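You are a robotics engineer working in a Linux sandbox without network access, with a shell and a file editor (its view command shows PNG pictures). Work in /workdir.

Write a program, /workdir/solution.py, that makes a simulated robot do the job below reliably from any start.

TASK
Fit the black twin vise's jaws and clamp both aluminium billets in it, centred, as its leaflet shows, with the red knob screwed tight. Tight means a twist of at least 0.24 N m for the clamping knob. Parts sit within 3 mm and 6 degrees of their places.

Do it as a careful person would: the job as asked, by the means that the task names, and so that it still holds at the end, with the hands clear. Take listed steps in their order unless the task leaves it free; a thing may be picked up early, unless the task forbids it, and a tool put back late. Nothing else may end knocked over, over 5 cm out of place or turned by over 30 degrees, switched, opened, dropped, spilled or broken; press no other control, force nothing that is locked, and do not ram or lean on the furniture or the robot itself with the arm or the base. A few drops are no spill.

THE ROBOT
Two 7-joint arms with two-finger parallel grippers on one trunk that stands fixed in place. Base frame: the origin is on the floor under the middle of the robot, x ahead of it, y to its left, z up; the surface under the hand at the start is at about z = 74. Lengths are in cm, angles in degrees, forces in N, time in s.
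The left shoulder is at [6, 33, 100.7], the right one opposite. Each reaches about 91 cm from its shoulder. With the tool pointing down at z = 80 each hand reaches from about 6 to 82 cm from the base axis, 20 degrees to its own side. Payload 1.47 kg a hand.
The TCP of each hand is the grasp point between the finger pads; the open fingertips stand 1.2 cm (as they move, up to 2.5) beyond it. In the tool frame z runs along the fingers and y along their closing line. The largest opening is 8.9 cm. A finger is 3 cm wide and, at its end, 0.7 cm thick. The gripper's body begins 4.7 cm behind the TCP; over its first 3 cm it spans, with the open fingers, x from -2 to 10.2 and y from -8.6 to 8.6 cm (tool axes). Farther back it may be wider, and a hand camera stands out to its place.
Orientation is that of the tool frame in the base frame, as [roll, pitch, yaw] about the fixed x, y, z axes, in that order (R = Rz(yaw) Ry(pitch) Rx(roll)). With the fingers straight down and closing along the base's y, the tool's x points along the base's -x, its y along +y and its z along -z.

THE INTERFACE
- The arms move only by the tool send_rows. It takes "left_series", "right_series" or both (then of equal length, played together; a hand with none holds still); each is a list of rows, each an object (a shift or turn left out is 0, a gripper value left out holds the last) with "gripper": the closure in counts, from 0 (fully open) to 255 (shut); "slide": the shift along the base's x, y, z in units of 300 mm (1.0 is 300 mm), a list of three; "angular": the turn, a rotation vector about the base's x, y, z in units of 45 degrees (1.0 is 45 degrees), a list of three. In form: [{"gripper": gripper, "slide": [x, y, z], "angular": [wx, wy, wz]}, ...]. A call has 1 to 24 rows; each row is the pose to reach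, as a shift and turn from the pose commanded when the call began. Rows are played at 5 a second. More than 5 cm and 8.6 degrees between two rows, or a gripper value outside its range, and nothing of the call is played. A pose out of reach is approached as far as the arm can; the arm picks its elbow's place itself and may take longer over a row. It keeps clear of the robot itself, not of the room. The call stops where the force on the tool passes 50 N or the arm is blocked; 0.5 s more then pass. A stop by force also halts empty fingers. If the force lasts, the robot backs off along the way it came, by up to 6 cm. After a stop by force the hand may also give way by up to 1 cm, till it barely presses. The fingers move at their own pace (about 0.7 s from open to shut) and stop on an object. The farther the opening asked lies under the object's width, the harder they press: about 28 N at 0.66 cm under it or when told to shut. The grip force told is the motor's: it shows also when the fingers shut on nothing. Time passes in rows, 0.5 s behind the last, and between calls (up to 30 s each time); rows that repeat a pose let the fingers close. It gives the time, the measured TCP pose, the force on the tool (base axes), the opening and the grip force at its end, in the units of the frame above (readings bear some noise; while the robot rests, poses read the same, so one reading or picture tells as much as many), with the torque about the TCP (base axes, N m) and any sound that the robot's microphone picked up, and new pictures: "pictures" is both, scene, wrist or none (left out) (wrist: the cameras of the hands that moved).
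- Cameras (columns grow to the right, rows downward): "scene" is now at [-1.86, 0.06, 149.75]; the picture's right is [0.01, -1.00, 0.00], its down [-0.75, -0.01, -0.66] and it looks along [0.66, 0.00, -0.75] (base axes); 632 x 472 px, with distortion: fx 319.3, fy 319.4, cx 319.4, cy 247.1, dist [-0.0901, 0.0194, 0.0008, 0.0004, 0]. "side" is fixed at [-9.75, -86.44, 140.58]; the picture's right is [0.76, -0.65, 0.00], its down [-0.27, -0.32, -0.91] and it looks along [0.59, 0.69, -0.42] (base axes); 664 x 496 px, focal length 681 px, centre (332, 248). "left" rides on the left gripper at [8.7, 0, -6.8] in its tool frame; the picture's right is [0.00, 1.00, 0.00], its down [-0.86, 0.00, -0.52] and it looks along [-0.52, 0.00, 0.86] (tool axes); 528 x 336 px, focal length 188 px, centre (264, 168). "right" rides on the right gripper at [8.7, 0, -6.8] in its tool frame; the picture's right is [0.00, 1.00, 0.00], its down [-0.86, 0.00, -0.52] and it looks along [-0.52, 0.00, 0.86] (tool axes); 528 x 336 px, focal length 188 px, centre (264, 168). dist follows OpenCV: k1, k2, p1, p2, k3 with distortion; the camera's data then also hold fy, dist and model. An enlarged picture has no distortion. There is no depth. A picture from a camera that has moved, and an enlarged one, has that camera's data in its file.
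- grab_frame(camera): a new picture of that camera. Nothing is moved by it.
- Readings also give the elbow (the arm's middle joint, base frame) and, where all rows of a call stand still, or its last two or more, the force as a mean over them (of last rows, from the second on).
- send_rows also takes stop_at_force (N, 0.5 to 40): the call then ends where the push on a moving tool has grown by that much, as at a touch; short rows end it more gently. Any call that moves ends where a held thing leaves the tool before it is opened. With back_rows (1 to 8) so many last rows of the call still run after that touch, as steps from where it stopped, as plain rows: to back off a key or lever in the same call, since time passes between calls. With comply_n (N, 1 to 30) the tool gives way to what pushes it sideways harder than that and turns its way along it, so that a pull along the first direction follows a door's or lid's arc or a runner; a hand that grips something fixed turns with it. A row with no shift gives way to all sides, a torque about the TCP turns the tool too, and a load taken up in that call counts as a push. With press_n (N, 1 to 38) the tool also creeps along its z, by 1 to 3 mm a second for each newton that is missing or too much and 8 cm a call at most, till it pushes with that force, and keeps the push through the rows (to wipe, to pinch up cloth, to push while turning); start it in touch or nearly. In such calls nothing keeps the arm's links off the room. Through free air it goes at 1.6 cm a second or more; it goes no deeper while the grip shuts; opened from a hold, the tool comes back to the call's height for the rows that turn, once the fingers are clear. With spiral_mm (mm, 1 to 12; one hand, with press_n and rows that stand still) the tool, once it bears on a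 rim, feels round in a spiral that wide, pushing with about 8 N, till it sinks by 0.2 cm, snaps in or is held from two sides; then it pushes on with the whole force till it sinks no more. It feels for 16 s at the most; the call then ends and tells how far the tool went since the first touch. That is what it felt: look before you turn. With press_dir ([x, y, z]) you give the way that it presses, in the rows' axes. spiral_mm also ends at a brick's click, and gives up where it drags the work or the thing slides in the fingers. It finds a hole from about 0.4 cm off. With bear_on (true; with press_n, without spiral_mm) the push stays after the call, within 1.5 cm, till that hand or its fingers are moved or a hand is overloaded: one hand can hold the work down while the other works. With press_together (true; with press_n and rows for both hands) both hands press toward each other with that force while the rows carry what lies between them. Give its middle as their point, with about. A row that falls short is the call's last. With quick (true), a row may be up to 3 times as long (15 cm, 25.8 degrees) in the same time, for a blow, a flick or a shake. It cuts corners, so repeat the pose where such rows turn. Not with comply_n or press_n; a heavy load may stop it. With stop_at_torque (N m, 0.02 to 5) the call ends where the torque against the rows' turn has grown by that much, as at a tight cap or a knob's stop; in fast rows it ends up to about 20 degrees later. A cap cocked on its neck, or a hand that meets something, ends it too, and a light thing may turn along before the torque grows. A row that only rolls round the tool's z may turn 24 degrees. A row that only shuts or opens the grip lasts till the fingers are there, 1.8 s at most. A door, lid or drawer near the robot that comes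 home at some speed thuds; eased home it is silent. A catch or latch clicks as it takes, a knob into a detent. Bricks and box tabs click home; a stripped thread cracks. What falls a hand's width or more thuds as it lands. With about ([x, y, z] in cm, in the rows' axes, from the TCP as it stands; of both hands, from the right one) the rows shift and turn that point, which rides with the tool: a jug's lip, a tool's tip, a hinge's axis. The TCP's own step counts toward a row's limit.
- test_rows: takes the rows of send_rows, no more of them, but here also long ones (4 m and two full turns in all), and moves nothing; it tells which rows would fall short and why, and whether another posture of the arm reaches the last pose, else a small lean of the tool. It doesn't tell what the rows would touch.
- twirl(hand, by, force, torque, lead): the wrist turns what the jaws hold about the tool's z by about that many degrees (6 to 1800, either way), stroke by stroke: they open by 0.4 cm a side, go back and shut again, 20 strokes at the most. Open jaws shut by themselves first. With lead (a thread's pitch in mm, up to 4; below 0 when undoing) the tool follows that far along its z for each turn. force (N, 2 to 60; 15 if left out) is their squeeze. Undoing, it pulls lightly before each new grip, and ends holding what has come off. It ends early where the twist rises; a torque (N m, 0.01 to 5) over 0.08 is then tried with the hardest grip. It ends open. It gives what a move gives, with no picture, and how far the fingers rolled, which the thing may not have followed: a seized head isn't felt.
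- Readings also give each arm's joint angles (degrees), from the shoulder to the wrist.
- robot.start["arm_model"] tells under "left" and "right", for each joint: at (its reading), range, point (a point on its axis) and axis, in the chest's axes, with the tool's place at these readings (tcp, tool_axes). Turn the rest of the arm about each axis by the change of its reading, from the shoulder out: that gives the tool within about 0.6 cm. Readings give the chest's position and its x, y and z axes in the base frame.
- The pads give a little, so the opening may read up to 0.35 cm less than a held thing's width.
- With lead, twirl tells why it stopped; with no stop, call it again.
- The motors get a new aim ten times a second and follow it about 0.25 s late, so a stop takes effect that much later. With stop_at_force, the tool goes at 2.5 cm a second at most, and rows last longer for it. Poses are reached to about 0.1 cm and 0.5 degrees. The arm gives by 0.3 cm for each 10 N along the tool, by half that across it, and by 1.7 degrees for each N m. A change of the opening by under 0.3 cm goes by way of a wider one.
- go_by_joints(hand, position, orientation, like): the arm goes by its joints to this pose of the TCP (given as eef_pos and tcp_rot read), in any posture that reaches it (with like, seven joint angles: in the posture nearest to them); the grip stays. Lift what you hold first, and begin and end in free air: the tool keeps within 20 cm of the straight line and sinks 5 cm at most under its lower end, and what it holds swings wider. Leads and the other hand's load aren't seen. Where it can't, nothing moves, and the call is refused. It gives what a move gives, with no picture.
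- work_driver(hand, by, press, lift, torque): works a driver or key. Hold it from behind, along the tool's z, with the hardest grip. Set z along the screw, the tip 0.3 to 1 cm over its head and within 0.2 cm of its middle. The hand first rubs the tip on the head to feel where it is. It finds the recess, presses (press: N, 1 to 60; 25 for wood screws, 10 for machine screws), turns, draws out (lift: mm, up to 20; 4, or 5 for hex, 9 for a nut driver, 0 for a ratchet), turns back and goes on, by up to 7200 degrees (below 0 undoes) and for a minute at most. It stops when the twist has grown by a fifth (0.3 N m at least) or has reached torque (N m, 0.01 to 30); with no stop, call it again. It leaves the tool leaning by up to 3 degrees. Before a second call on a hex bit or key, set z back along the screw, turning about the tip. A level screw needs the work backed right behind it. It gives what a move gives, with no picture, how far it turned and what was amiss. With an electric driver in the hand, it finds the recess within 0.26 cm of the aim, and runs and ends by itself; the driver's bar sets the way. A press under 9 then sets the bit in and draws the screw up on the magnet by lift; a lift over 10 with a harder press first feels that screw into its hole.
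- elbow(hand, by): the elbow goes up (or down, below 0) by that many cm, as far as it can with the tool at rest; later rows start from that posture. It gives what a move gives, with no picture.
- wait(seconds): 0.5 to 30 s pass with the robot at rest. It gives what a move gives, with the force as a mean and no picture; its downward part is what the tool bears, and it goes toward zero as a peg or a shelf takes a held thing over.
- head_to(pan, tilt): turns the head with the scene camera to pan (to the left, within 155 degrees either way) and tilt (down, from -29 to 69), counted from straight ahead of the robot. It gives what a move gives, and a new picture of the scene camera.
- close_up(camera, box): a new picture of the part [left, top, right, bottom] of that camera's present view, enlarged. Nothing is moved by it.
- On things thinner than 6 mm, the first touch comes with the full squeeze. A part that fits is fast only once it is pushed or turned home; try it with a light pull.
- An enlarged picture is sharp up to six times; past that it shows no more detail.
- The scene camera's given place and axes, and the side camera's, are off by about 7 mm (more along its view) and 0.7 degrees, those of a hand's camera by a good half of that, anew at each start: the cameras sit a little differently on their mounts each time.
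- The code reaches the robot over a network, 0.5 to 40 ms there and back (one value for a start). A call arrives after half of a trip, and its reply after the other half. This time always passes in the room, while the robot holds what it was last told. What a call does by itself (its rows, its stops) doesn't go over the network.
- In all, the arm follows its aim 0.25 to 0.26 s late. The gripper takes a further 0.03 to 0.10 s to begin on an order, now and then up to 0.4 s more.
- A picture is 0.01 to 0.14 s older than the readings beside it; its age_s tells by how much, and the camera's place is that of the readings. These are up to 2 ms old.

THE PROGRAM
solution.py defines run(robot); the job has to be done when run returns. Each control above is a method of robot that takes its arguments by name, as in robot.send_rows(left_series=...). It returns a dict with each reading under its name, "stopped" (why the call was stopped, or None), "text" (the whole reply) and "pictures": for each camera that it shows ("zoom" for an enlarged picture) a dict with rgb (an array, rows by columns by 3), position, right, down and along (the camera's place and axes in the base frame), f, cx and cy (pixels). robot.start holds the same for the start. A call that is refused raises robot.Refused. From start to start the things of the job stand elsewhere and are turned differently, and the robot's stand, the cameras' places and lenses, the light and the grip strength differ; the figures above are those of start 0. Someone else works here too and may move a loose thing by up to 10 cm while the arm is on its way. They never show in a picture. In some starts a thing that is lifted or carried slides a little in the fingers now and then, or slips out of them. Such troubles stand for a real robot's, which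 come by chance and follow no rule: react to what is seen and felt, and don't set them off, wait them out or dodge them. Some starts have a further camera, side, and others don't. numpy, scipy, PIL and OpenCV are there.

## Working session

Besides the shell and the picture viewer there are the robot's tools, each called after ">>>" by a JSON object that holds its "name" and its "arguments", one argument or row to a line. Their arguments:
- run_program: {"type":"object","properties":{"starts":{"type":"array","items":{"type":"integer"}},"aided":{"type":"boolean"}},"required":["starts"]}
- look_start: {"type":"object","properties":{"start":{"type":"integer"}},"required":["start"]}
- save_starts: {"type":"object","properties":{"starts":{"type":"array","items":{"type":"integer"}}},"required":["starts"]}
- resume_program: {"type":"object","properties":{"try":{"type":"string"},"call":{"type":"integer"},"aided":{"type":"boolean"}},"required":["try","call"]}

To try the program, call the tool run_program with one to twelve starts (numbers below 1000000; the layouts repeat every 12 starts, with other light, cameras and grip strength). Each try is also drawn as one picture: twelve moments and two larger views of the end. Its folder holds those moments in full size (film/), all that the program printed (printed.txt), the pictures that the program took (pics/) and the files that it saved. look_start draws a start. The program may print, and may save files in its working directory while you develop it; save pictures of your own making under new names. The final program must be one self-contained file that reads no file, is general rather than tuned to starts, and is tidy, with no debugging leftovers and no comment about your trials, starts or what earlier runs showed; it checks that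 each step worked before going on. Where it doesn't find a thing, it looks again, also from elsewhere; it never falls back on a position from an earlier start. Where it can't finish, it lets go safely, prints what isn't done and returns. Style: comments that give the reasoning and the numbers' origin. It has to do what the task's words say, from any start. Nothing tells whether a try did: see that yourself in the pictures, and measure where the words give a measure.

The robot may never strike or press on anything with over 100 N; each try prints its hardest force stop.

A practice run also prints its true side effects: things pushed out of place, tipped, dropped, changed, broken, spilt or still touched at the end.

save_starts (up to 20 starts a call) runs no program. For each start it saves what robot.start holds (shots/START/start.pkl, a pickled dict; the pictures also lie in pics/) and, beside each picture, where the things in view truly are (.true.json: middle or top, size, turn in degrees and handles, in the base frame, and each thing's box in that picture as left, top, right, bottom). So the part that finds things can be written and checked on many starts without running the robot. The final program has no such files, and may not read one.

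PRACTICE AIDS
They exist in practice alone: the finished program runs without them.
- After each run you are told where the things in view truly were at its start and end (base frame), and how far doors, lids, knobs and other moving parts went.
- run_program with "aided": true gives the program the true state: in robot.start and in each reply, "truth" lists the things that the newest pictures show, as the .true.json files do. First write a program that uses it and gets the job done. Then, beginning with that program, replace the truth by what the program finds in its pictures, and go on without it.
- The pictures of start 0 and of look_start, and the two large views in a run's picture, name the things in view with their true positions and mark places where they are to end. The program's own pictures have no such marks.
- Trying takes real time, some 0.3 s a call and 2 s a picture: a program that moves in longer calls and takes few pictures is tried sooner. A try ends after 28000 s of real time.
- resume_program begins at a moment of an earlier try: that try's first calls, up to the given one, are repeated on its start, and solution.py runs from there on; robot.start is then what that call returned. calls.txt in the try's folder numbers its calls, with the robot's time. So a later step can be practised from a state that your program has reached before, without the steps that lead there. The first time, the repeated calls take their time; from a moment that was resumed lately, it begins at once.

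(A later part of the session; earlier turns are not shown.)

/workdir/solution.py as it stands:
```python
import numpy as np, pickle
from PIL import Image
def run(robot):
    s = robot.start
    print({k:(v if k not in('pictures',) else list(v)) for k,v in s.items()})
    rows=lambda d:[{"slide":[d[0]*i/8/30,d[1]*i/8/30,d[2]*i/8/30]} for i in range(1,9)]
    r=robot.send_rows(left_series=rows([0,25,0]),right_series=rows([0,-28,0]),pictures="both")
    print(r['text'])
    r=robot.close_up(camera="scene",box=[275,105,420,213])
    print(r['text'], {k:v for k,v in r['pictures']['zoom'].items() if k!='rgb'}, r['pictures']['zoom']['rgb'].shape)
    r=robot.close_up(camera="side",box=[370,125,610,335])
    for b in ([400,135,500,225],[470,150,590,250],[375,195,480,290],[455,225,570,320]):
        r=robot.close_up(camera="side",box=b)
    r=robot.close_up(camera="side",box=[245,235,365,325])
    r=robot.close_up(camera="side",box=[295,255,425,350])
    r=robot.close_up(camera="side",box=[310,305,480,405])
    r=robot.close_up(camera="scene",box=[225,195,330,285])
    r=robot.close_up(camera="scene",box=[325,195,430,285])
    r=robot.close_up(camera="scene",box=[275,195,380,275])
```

View /workdir/v/a.png

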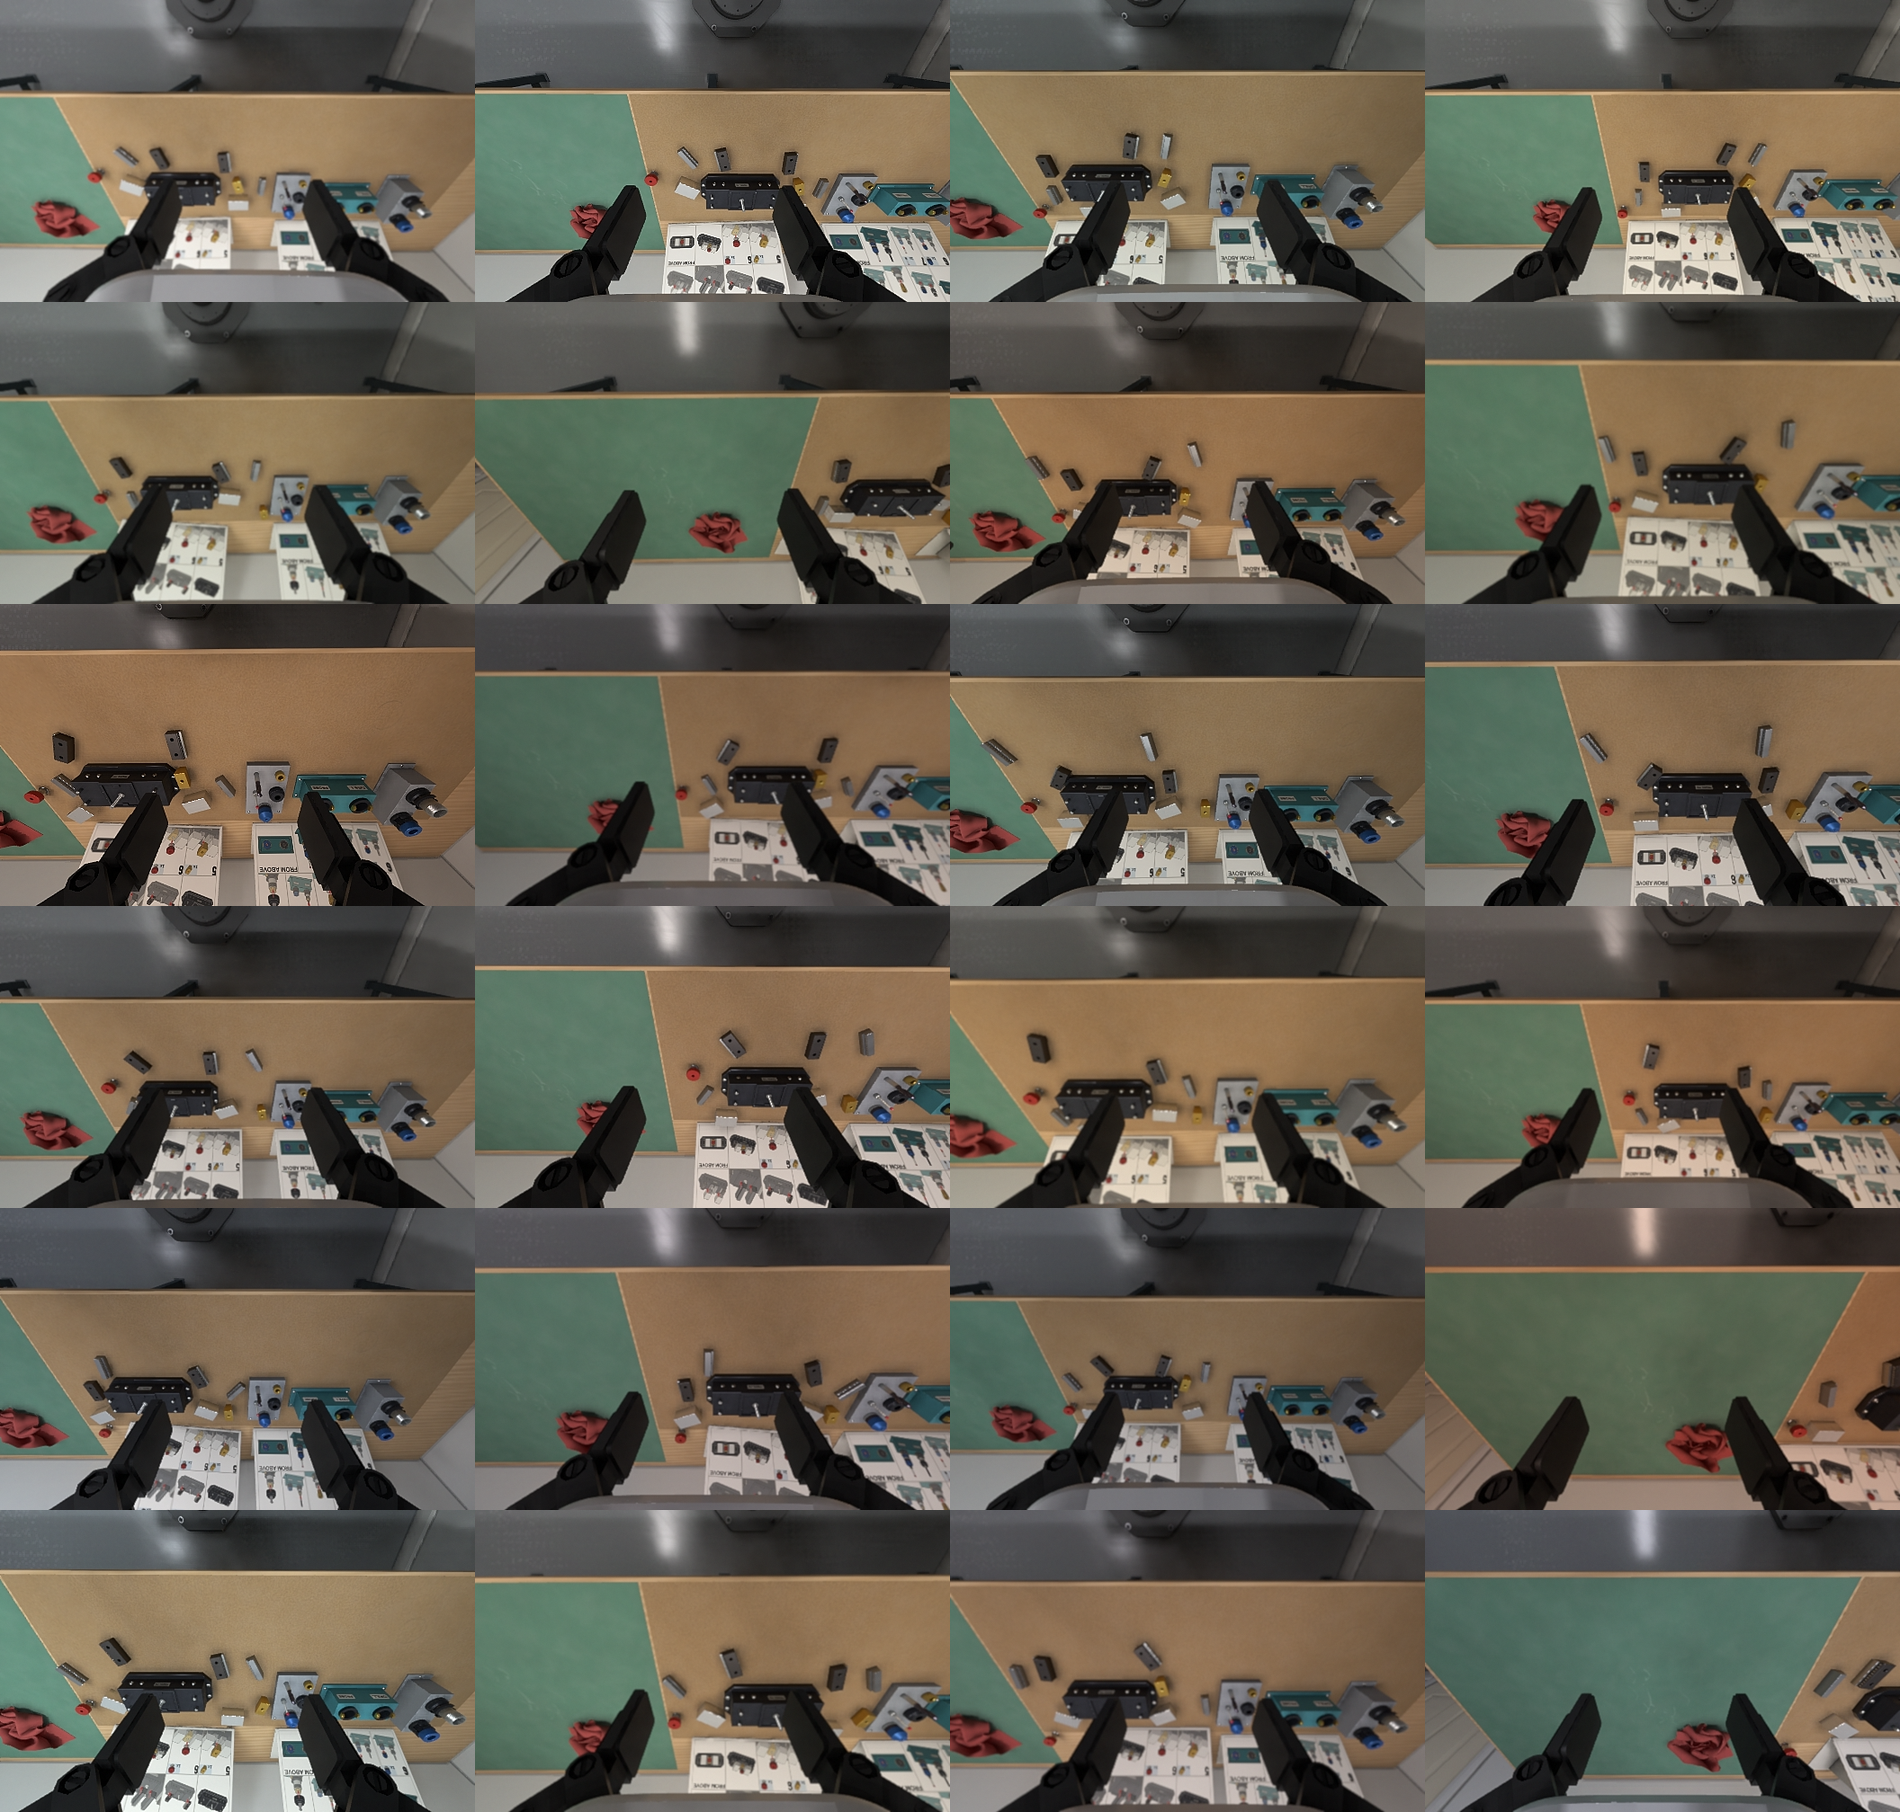

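```bash
cd /workdir; mkdir -p dev; cat > dev/base0.py <<'EOF'
import numpy as np, pickle, time, cv2
from scipy.spatial.transform import Rotation as Rot
SH={'left':np.array([6,33,100.7]),'right':np.array([6,-33,100.7])}
def Rz(a): return Rot.from_euler('z',a,degrees=True).as_matrix()
def down(yaw,tilt=0,tdir=0):
    R=Rz(yaw)@np.diag([1.,-1,-1])
    ax=np.array([np.sin(np.radians(tdir)),-np.cos(np.radians(tdir)),0])
    return Rot.from_rotvec(ax*np.radians(tilt)).as_matrix()@R
def wrap(a): return (a+180)%360-180
def split(R):
    z=R[:,2]; ax=np.cross([0,0,-1.],z); s=np.linalg.norm(ax)
    v=ax/s*np.arctan2(s,-z[2]) if s>1e-9 else np.zeros(3)
    Q=Rot.from_rotvec(-v).as_matrix()@R
    return v,np.degrees(np.arctan2(Q[1,0],Q[0,0]))
class B:
    def __init__(s,robot):
        s.r=robot; s.last=robot.start; s.log=[]
    def pose(s,h):
        return np.array(s.last[h+'_eef_pos']),Rot.from_euler('xyz',s.last[h+'_tcp_rot'],degrees=True).as_matrix()
    def move(s,h,p,R,step=4,grip=None,**kw):
        p0,R0=s.pose(h); p=np.array(p,float)
        v0,y0=split(R0); v1,y1=split(R)
        rad=lambda q:np.degrees(np.arctan2(*(q-SH[h])[1::-1]))
        y0=rad(p0)+wrap(y0-rad(p0)); y1=rad(p)+wrap(y1-rad(p))
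        n=int(max(np.linalg.norm(p-p0)/step,(abs(y1-y0)+np.degrees(np.linalg.norm(v1-v0)))/8))+1
        P=[(p0+(p-p0)*t,Rot.from_rotvec(v0+(v1-v0)*t).as_matrix()@down(y0+(y1-y0)*t)) for t in np.arange(1,n+1)/n]
        for i in range(0,n,24):
            rows=[{'slide':list((q-p0)/30),'angular':list(Rot.from_matrix(Q@R0.T).as_rotvec(degrees=True)/45)} for q,Q in P[i:i+24]]
            if grip is not None:
                for r in rows: r['gripper']=grip
            s.last=s.r.send_rows(**{h+'_series':rows},**kw)
            if s.last['stopped']: print('STOP',s.last['stopped']); break
            p0,R0=P[min(i+23,n-1)]
        q,Q=s.pose(h)
        print(h,'t',s.last['t'],'err',np.round(q-p,2),np.round(Rot.from_matrix(Q@R.T).as_rotvec(degrees=True),2),s.last[h+'_joint angles'],s.last[h+'_wrist_force'])
    def grip(s,h,g):
        s.last=s.r.send_rows(**{h+'_series':[{'gripper':g}]})
        print('grip',g,s.last[h+'_finger_gap'],s.last[h+'_gripper_force'],s.last['t'],s.last['stopped'])
    def shot(s,cam,box=None,tag=''):
        r=s.r.grab_frame(camera=cam) if box is None else s.r.close_up(camera=cam,box=[int(b) for b in box])
        p=dict(list(r['pictures'].values())[0]); p['cam']=cam; p['tag']=tag; p['box']=box
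        p['read']={k:v for k,v in s.last.items() if k not in('pictures','text')}; p['truth']=r.get('truth')
        s.log.append(p); return p
    def zoom(s,cam,pts,tag='',full=None):
        p=full or s.shot(cam,tag=tag)
        d=np.array(pts)-p['position']; z=d@p['along']
        u=p['cx']+p['f']*(d@p['right'])/z; v=p['cy']+p['f']*(d@p['down'])/z
        H,W=p['rgb'].shape[:2]
        return s.shot(cam,[max(0,u.min()),max(0,v.min()),min(W,u.max()),min(H,v.max())],tag)
    def save(s): pickle.dump(s.log,open('log.pkl','wb'))
def cube(c,h): return [np.array(c)+np.array(h)*[i,j,k] for i in(-1,1) for j in(-1,1) for k in(-1,1)]
EOF
cat dev/base0.py > solution.py; cat >> solution.py <<'EOF'
def run(robot):
    b=B(robot)
    b.move('left',[40,45,105],down(90))
    b.move('right',[45,-15,92],down(180))
    for g in (0,50,100,150,200,255):
        b.grip('right',g); b.shot('right',tag='fingers')
        b.zoom('side',cube([43,-15,98],[7,7,9]),tag='gripper')
    b.grip('right',0)
    b.move('right',[45,-15,92],down(50)); b.zoom('side',cube([45,-15,100],[7,7,11]),tag='gripper')
    b.move('right',[45,-15,92],down(-40)); b.zoom('side',cube([46,-16,100],[7,7,11]),tag='gripper')
    b.move('right',[45,-15,92],down(-130)); b.zoom('side',cube([45,-15,100],[7,7,11]),tag='gripper')
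    for p,R in (([68,-3,92],down(0)),([62,-3,90],down(0,15,0)),([67,-3,94],down(90)),([68,-3,91],down(180)),([62,-3,88],down(180,15,0)),([67,-3,94],down(-90))):
        b.move('right',p,R); b.move('right',p,R)
        f=b.shot('right',tag='vise')
        for y in (-12,-3,6):
            try: b.zoom('right',cube([68,y,80],[4,4,1.5]),'vise',f)
            except robot.Refused as e: print(e)
    print(b.last['text'])
    b.save()
EOF
```

```text
(no output)
```

>>> {"name": "run_program", "arguments": {
  "starts": [0],
  "aided": true
}}

```text
start 0: the program ran to its end; ended at 51 s after 74 calls; force stops 0; side effects: none; picture: runs/004_start0/film.png
truly, at the start (base frame, cm): fixed jaw middle [57.7, 11.4, 75.1], turned -85.0 degrees; sliding jaw middle [67.8, 24.0, 75.1], turned -93.0 degrees; aluminium billet middle [75.0, 15.9, 75.7], turned 1.0 degrees; fixed jaw middle [56.5, -9.0, 75.1], turned 105.0 degrees; sliding jaw middle [56.0, -19.3, 75.1], turned 125.0 degrees; aluminium billet middle [67.0, -20.0, 75.7], turned -29.0 degrees; brass wedge middle [66.6, 15.8, 75.6], turned -74.0 degrees; clamping knob middle [62.7, -30.6, 75.8], turned -90.0 degrees
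truly, at the end (base frame, cm): fixed jaw middle [57.7, 11.4, 75.1], turned -85.0 degrees; sliding jaw middle [67.8, 24.0, 75.1], turned -93.0 degrees; aluminium billet middle [75.0, 15.9, 75.7], turned 1.0 degrees; fixed jaw middle [56.5, -9.0, 75.1], turned 105.0 degrees; sliding jaw middle [56.0, -19.3, 75.1], turned 125.0 degrees; aluminium billet middle [67.0, -20.0, 75.7], turned -29.0 degrees; brass wedge middle [66.6, 15.8, 75.6], turned -74.0 degrees; clamping knob middle [62.7, -30.6, 75.8], turned -90.0 degrees; leaflet middle [95.8, -7.8, 87.3], turned -87.0 degrees; twist drill middle [64.9, 31.0, 79.2], turned -90.0 degrees; ruby stylus middle [71.1, 31.0, 78.6], turned -90.0 degrees; gold collet middle [64.9, 37.0, 76.0], turned -90.0 degrees; touch probe middle [77.3, 34.0, 77.5], turned -90.0 degrees; collet nut middle [71.1, 36.8, 77.1], turned -90.0 degrees; collet chuck middle [67.5, 69.5, 80.9], turned -50.0 degrees
rr [0.   0.21 0.09] [-0.08  0.06  0.  ] [45.5, -4.5, -20.2, 129.6, -1.9, 54.7, -23.5] [-0.2, 0.2, -1.2]
right t 23.4 err [-0.02 -0.07 -0.02] [0.14 0.01 0.1 ] [39.5, -4.6, -14.7, 130.1, -1.3, 54.3, 65.6] [-0.4, -0.4, 0.0]
right t 26.4 err [ 0.   -0.01  0.09] [-0.15  0.13 -0.1 ] [34.1, -4.4, -9.2, 129.7, -0.9, 54.8, 155.6] [-1.2, 0.0, 0.1]
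right t 30.3 err [0.06 0.02 0.04] [-0.1 -0.   0.2] [23.4, 52.2, 5.4, 47.2, -4.5, 80.9, 27.3] [-0.4, 0.5, 0.4]
right t 31.0 err [0.05 0.02 0.04] [-0.2  0.   0. ] [23.5, 52.0, 5.4, 47.5, -4.5, 80.7, 27.5] [0.3, 0.1, 0.0]
right t 32.1 err [-0.19 -0.06  0.1 ] [0.1  0.2  0.03] [27.9, 26.1, 2.7, 97.2, -12.1, 44.5, 37.8] [0.4, 1.0, -0.6]
right t 32.8 err [ 0.01  0.   -0.04] [-0.  -0.3 -0. ] [28.1, 26.4, 2.4, 97.2, -12.6, 43.9, 38.2] [0.1, 0.6, -0.3]
right t 36.2 err [ 0.02  0.01 -0.21] [ 0.1  0.3 -0.2] [16.9, 49.8, 19.6, 50.1, -14.7, 82.2, -57.9] [-0.5, 0.2, -0.6]
right t 36.9 err [-0.01  0.   -0.01] [-0.4 -0.2  0.2] [17.2, 49.4, 19.3, 50.4, -15.2, 82.1, -58.0] [-0.2, -0.7, -0.2]
right t 39.8 err [0.09 0.07 0.03] [-0.1  0.1 -0.1] [12.2, 55.4, 31.5, 48.0, -25.8, 82.0, -144.6] [0.1, 0.3, -0.3]
right t 40.5 err [ 0.   -0.06  0.02] [-0.1  0.  -0.2] [11.8, 54.8, 31.6, 49.1, -25.8, 81.5, -144.4] [-0.3, -0.3, -0.8]
right t 41.7 err [ 0.01  0.06 -0.25] [0.1  0.3  0.13] [3.6, 32.5, 32.0, 96.4, -33.3, 46.7, -129.2] [-1.0, 1.2, 0.0]
right t 42.4 err [ 0.01 -0.08  0.08] [ 0.1  -0.2   0.13] [3.4, 31.8, 31.9, 97.0, -33.5, 46.3, -129.0] [0.3, -0.4, -0.6]
right t 50.6 err [-0.02 -0.03  0.02] [-0.1  0.  -0.3] [31.5, 48.5, -11.0, 50.7, 8.2, 81.5, 113.2] [-0.8, -0.3, -0.1]
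right t 51.3 err [-0.03  0.07  0.12] [-0.1 -0.   0.3] [31.5, 48.7, -10.9, 50.2, 8.1, 81.7, 112.8] [0.0, 0.5, -0.3]
t: 51.3
left_eef_pos: [40.05, 45.03, 105.0]
left_tcp_rot: [-179.9, 0.1, 89.7]
left_wrist_force: [-0.1, -0.1, -0.9]
left_torque: [0.01, 0.01, -0.01]
left_finger_gap: 8.88
left_gripper_force: 0.1
left_joint angles: [-11.4, -23.1, -6.7, 125.7, -2.6, 77.4, 72.7]
left_elbow: [-0.66, 32.04, 129.47]
right_eef_pos: [66.97, -2.93, 94.12]
right_tcp_rot: [180.0, -0.1, -89.7]
right_wrist_force: [0.0, 0.5, -0.3]
right_torque: [0.01, -0.01, 0.0]
right_finger_gap: 8.89
right_gripper_force: 0.0
right_joint angles: [31.5, 48.7, -10.9, 50.2, 8.1, 81.7, 112.8]
right_elbow: [28.25, -20.33, 116.21]
right joints allow a turn about the tool's z of: [70.0, -300.0]
chest position: [0.0, 0.01, 100.71]
chest axes: [[1.0, 0.0, 0.0], [0.0, 1.0, 0.0], [0.0, 0.0, 1.0]]
head pan, tilt: [0.4, 48.9]
```

View /workdir/runs/003_start2/pics/000_side.png

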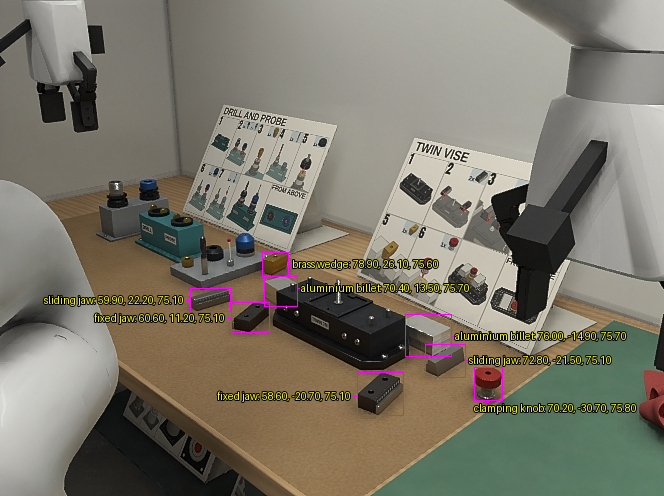

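```bash
cd /workdir; head -12 runs/004_start0/printed.txt; ls runs/004_start0; cat > tools/lg.py <<'EOF'
import pickle,numpy as np,cv2,glob
from PIL import Image
def load(n):
    return pickle.load(open(glob.glob(f'/workdir/runs/{int(n):03d}_*/log.pkl')[0],'rb'))
def mont(ims,cols,out,sc=1,labels=None):
    ims=[cv2.resize(np.ascontiguousarray(i),None,fx=sc,fy=sc,interpolation=cv2.INTER_AREA if sc<1 else cv2.INTER_CUBIC) for i in ims]
    ims=[np.dstack([i]*3) if i.ndim==2 else i for i in ims]
    w=max(i.shape[1] for i in ims);h=max(i.shape[0] for i in ims)
    M=np.zeros((h*((len(ims)+cols-1)//cols),w*cols,3),np.uint8)
    for k,i in enumerate(ims):
        i=i.copy()
        if labels is not None: cv2.putText(i,str(labels[k]),(3,14),0,0.45,(0,255,255),1)
        M[(k//cols)*h:(k//cols)*h+i.shape[0],(k%cols)*w:(k%cols)*w+i.shape[1]]=i
    Image.fromarray(M).save('/workdir/v/'+out)
def gam(i,g=0.6): return (255*(i/255.)**g).astype(np.uint8)
EOF
cd tools; python3 -c "
from lg import *
L=load(4)
I=[i for i,p in enumerate(L) if p['tag'] in('fingers',) or (p['tag']=='gripper' and p['box'] is not None)]
mont([gam(L[i]['rgb']) for i in I],4,'a.png',0.65,I)
I=[i for i,p in enumerate(L) if p['tag']=='vise']
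mont([L[i]['rgb'] for i in I],4,'b.png',0.9,I)
"
```

```text
left t 8.0 err [ 0.09  0.05 -0.04] [-0.2  0.1 -0.1] [-11.4, -22.9, -6.7, 125.7, -2.5, 77.3, 72.9] [-1.2, 0.0, -0.1]
right t 9.4 err [ 0.04 -0.25 -0.07] [ 0.   0.2 -0. ] [54.4, -4.9, -29.5, 130.0, -2.9, 54.6, -153.2] [0.0, -0.1, 1.0]
grip 0 8.87 0.1 10.2 None
grip 50 7.19 0.1 11.1 None
grip 100 5.43 0.0 12.0 None
grip 150 3.67 0.2 13.2 None
grip 200 1.88 0.1 14.3 None
grip 255 0.01 22.6 15.2 None
grip 0 8.89 0.1 16.6 None
right t 20.5 err [0.   0.21 0.09] [-0.08  0.06  0.  ] [45.5, -4.5, -20.2, 129.6, -1.9, 54.7, -23.5] [-0.2, 0.2, -1.2]
right t 23.4 err [-0.02 -0.07 -0.02] [0.14 0.01 0.1 ] [39.5, -4.6, -14.7, 130.1, -1.3, 54.3, 65.6] [-0.4, -0.4, 0.0]
right t 26.4 err [ 0.   -0.01  0.09] [-0.15  0.13 -0.1 ] [34.1, -4.4, -9.2, 129.7, -0.9, 54.8, 155.6] [-1.2, 0.0, 0.1]
calls.txt
film
film.png
log.pkl
pics
printed.txt
solution.py
```

View /workdir/v/a.png

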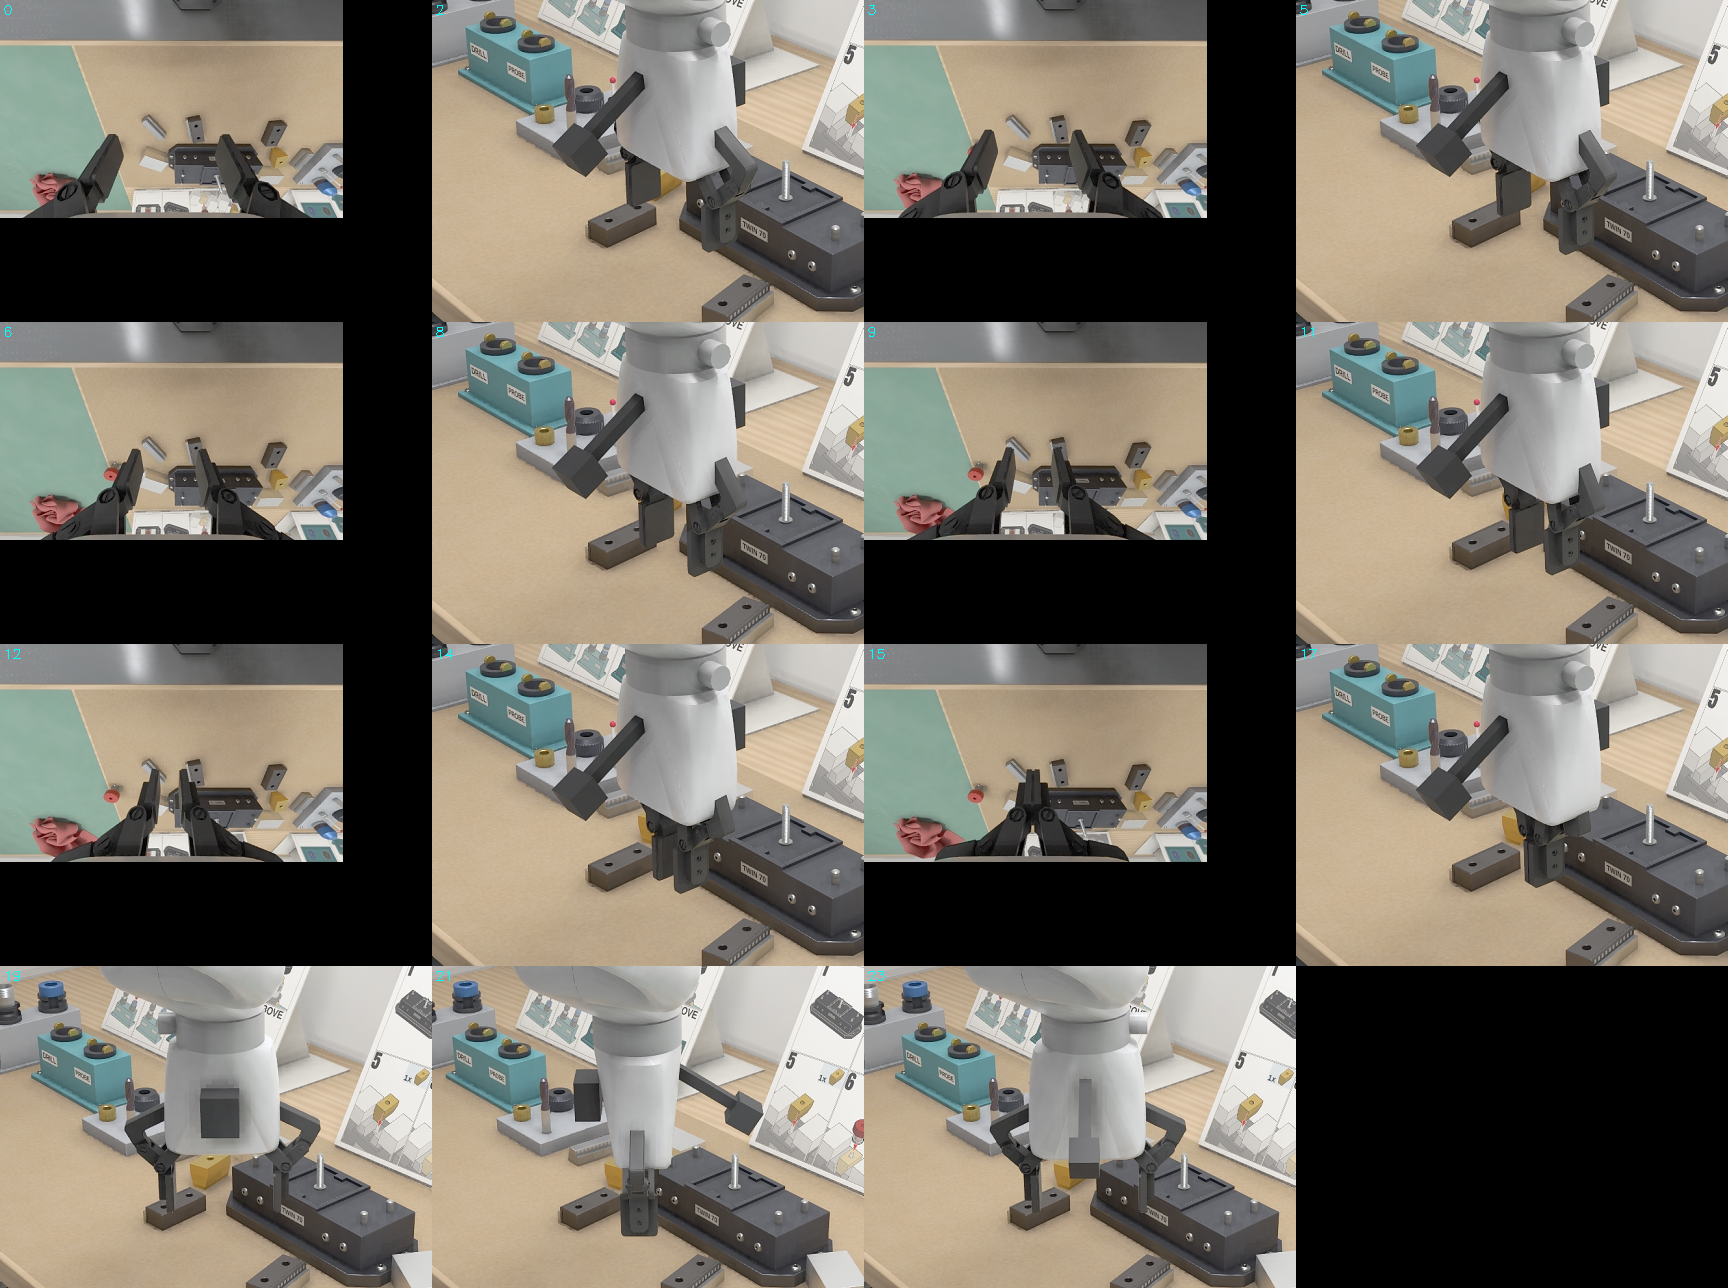

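View /workdir/v/b.png

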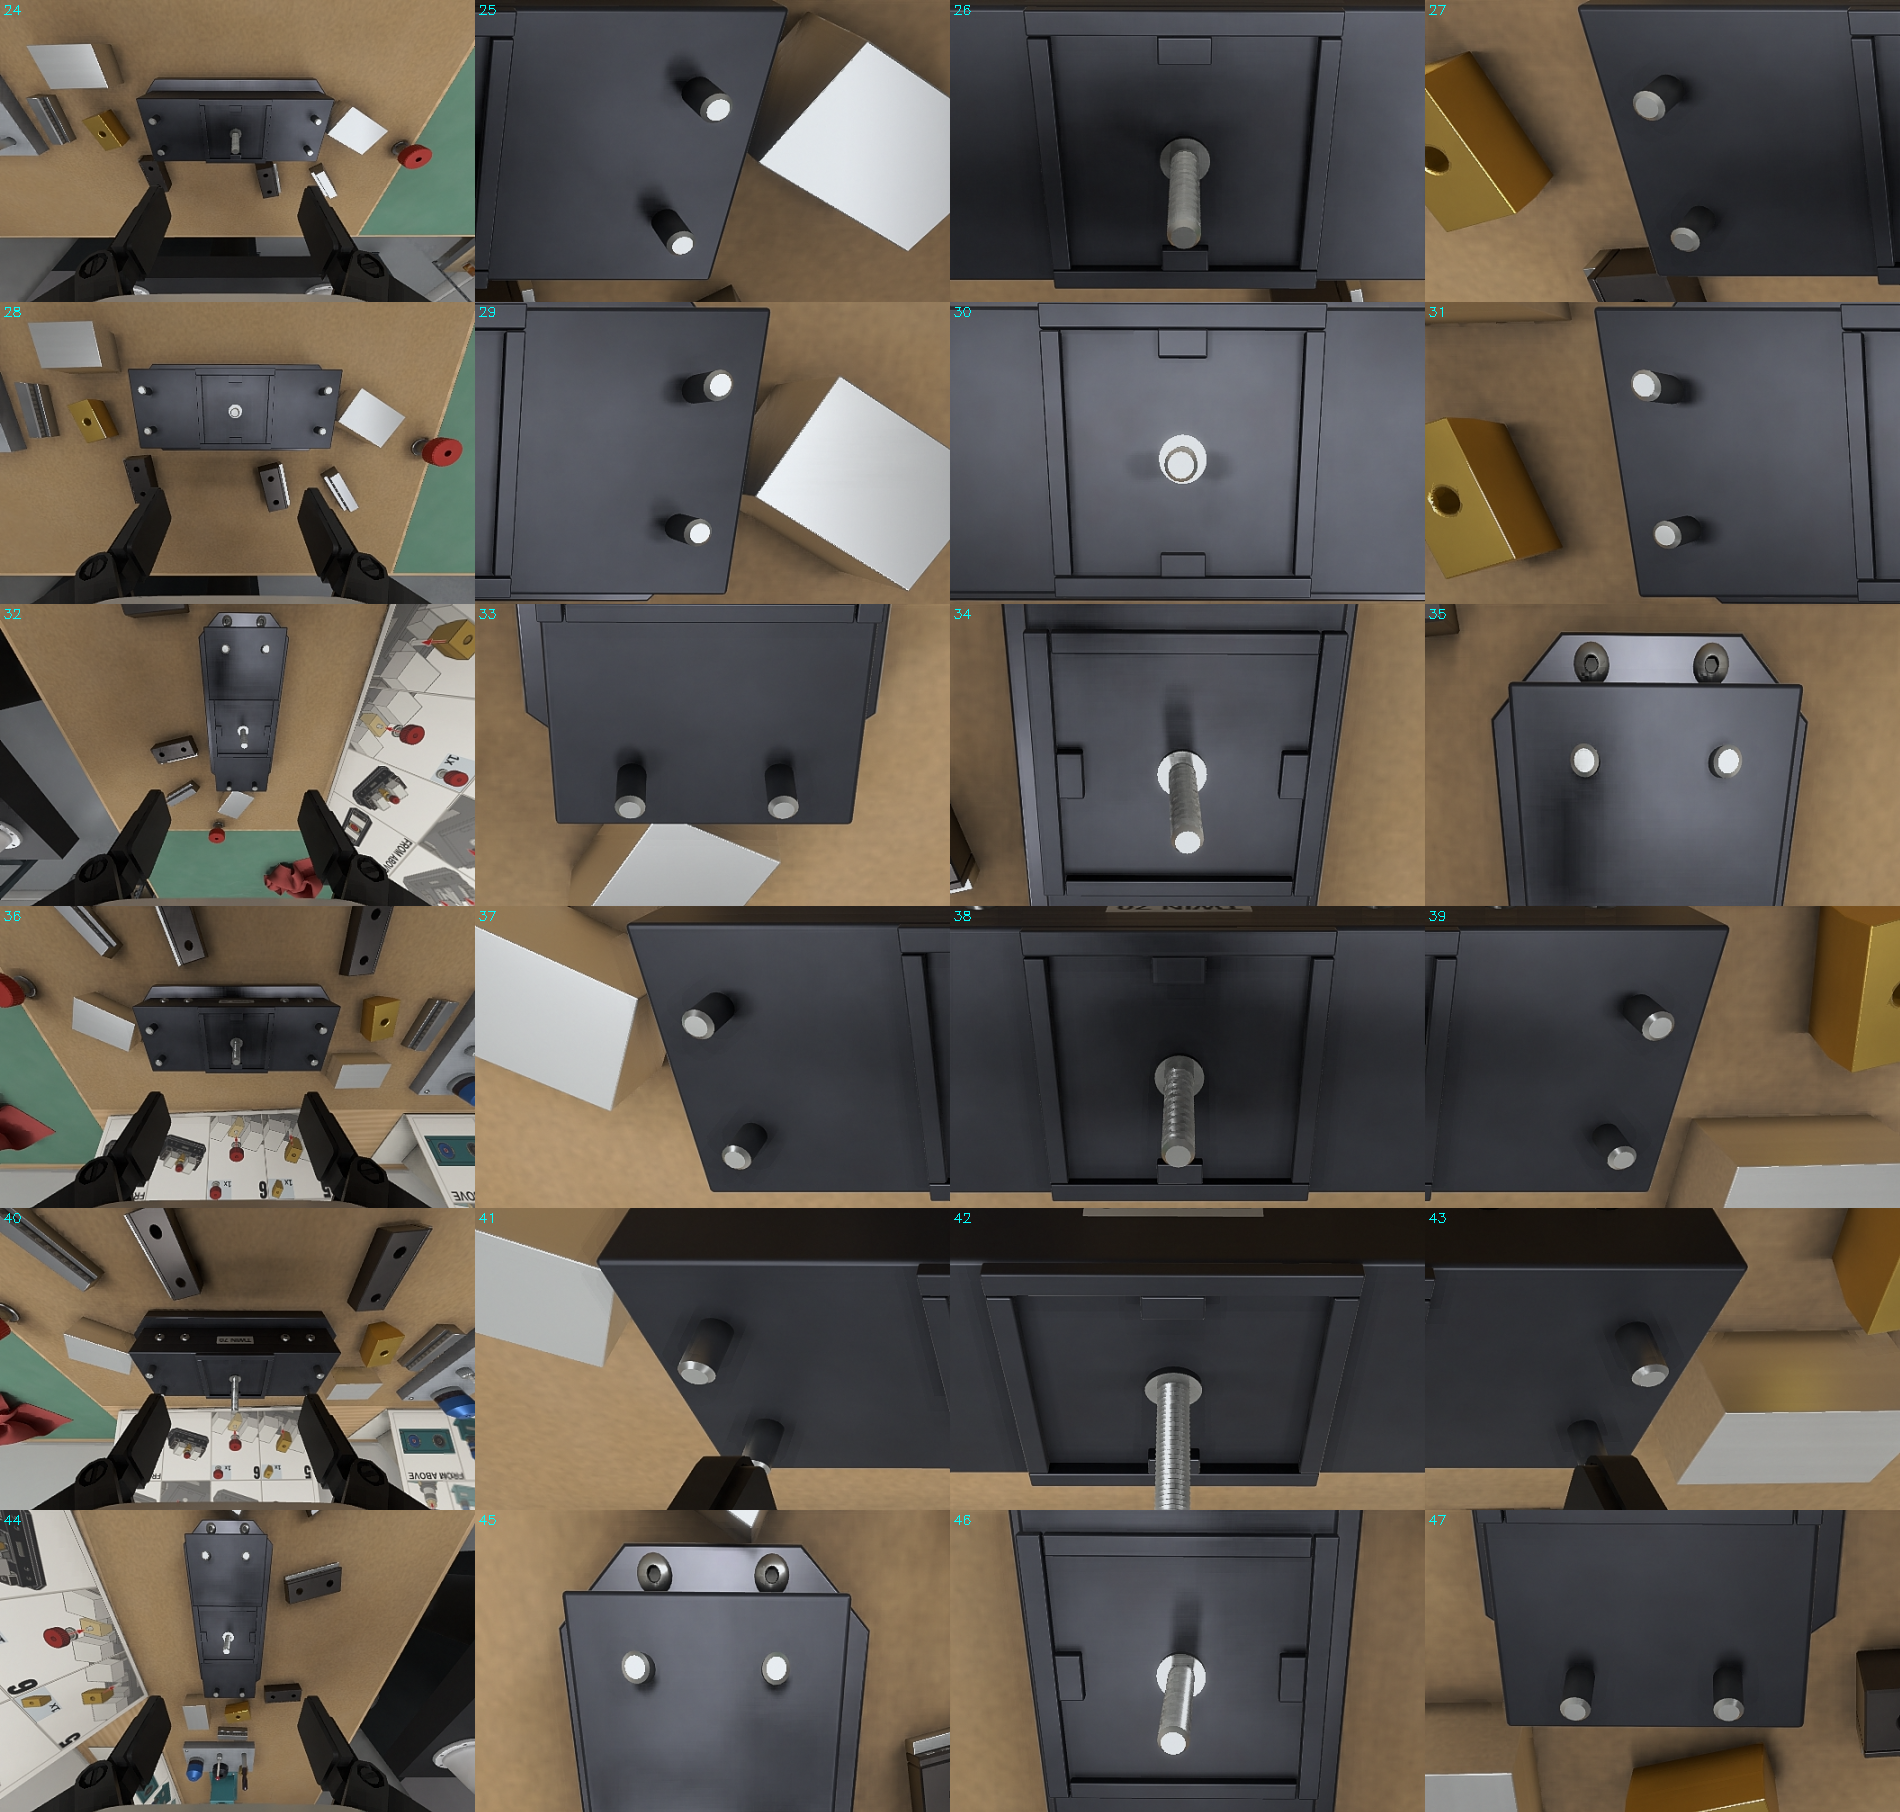

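```bash
cd /workdir/tools; cat > t1.py <<'EOF'
from lg import *
from scipy.optimize import least_squares
from scipy.spatial.transform import Rotation as Rot
L=load(4)
def uv(x,y):
    c,r=int(x//475),int(y//302); return 24+r*4+c,np.array([(x-c*475)/0.9,(y-r*302)/0.9])
obs={'pin++':[(1649,105),(1644,385),(1728,761),(1622,1158),(1575,1709)],
'pin-+':[(1685,239),(1665,535),(1584,760),(1659,1026),(1651,1375),(1728,1710)],
'pin+-':[(718,110),(721,385),(783,807),(736,1158),(635,1667)],
'pin--':[(682,245),(700,533),(630,806),(696,1025),(696,1372),(776,1668)],
'stud':[(1184,237),(1181,465),(1187,842),(1178,1156),(1173,1743)],
'c+-':[(786,7),(769,309),(852,823),(711,1191),(564,1592)],
'c--':[(710,278),(726,593),(556,823),(628,924),(598,1262),(850,1595)],
'c++':[(1579,5),(1595,308),(1802,685),(1648,1191),(1507,1725)],
'c-+':[(1641,596),(1509,683),(1728,927),(1747,1267),(1803,1726)],
'fl+a':[(1562,633),],
'rail+-':[(1346,10),(1326,306),(1308,1199),(1016,1534),(1317,1485)],
'rail++':[(1025,10),(1039,305),(1347,631),(1308,1199)][:3],
}
del obs['fl+a']; obs['rail+-']=[(1346,10),(1326,306),(1053,1199),(1016,1534),(1031,1485)]
for i in (24,28,32,36,40,44):
    p=L[i]; R=Rot.from_euler('xyz',p['read']['right_tcp_rot'],degrees=True).as_matrix()
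    print(R.T@(p['position']-p['read']['right_eef_pos']),R.T@p['along'],p['age_s'],L[i+1]['position'],L[i+3]['position'],L[i+1]['f'],L[i+1]['cx'],L[i+1]['cy'],L[i+1]['box'])
K=list(obs)
def res(x):
    o=[]
    for j,k in enumerate(K):
        for xy in obs[k]:
            i,u=uv(*xy); p=L[i]; R=np.array([p['right'],p['down'],p['along']])
            d=Rot.from_rotvec(x[3:6]).apply(R@(x[6+3*j:9+3*j]-p['position'])-x[:3])
            o+=list(d[:2]/d[2]*p['f']+[p['cx'],p['cy']]-u)
    return o
s=least_squares(res,np.r_[np.zeros(6),[68,-3,80]*len(K)])
print(s.x[:3],np.degrees(s.x[3:6]),np.std(s.fun))
for j,k in enumerate(K): print(k,s.x[6+3*j:9+3*j].round(2))
EOF
python3 t1.py
```

```text
[ 8.79        0.04373631 -6.79988876] [-0.5162      0.00121023  0.85650944] 0.107 [76.84 -3.   98.84] [76.84 -3.   98.84] 819.1 -122.2 261.8 [np.float64(302.21378309078875), np.float64(108.12849252716242), np.float64(403.354792740681), np.float64(185.80953363510932)]
[ 8.79253373  0.03       -6.74909257] [-0.51726651  0.0011      0.85584051] 0.097 [68.72 -3.03 98.78] [68.72 -3.04 98.77] 678.2 -93.7 343.2 [np.float64(308.6050717014112), np.float64(73.98396723419918), np.float64(418.41096947516075), np.float64(166.08363036137627)]
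[ 8.60222904  0.14399987 -6.8197595 ] [-0.51795835  0.00098551  0.8553455 ] 0.096 [ 67.08   5.66 100.75] [ 67.08   5.66 100.75] 1106.5 228.6 5.9 [np.float64(238.31348126339543), np.float64(167.73824309637712), np.float64(302.05863967060696), np.float64(224.53539198123966)]
[ 8.519983   -0.03160861 -6.79995519] [-0.51741395 -0.00160025  0.8558041 ] 0.105 [59.48 -3.05 97.82] [59.47 -3.05 97.82] 778.6 653.9 253.0 [np.float64(116.36625513271957), np.float64(107.17643643614832), np.float64(224.58620536522602), np.float64(188.88887895182555)]
[ 8.50093249 -0.04075527 -6.77597859] [-0.51732392 -0.00155653  0.85577332] 0.119 [52.03 -3.15 92.39] [52.03 -3.15 92.39] 892.9 713.5 94.3 [np.float64(114.52759517644401), np.float64(149.37026323222517), np.float64(225.8390314276976), np.float64(218.38948947554158)]
[ 8.66274877 -0.13470645 -6.82489105] [-5.15501357e-01 -3.91316937e-04  8.56901586e-01] 0.108 [ 67.15 -11.58 100.97] [ 67.15 -11.57 100.97] 650.2 302.1 581.9 [np.float64(201.39221056738452), 0, np.float64(305.5463585948944), np.float64(97.99410669372578)]
[ 0.14747291  0.21755432 -0.21713894] [-0.66553525 -0.27423642  0.43790867] 1.4441125666468244
pin++ [70.08  6.07 81.49]
pin-+ [66.08  6.04 81.46]
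pin+- [ 70.21 -12.12  81.55]
pin-- [ 66.19 -12.19  81.48]
stud [68.14 -3.03 84.57]
c+- [ 72.39 -13.97  80.07]
c-- [ 64.08 -14.04  80.11]
c++ [72.23  7.96 80.05]
c-+ [63.92  7.84 80.1 ]
rail+- [72.34 -7.   80.51]
rail++ [72.29  0.96 80.47]
```

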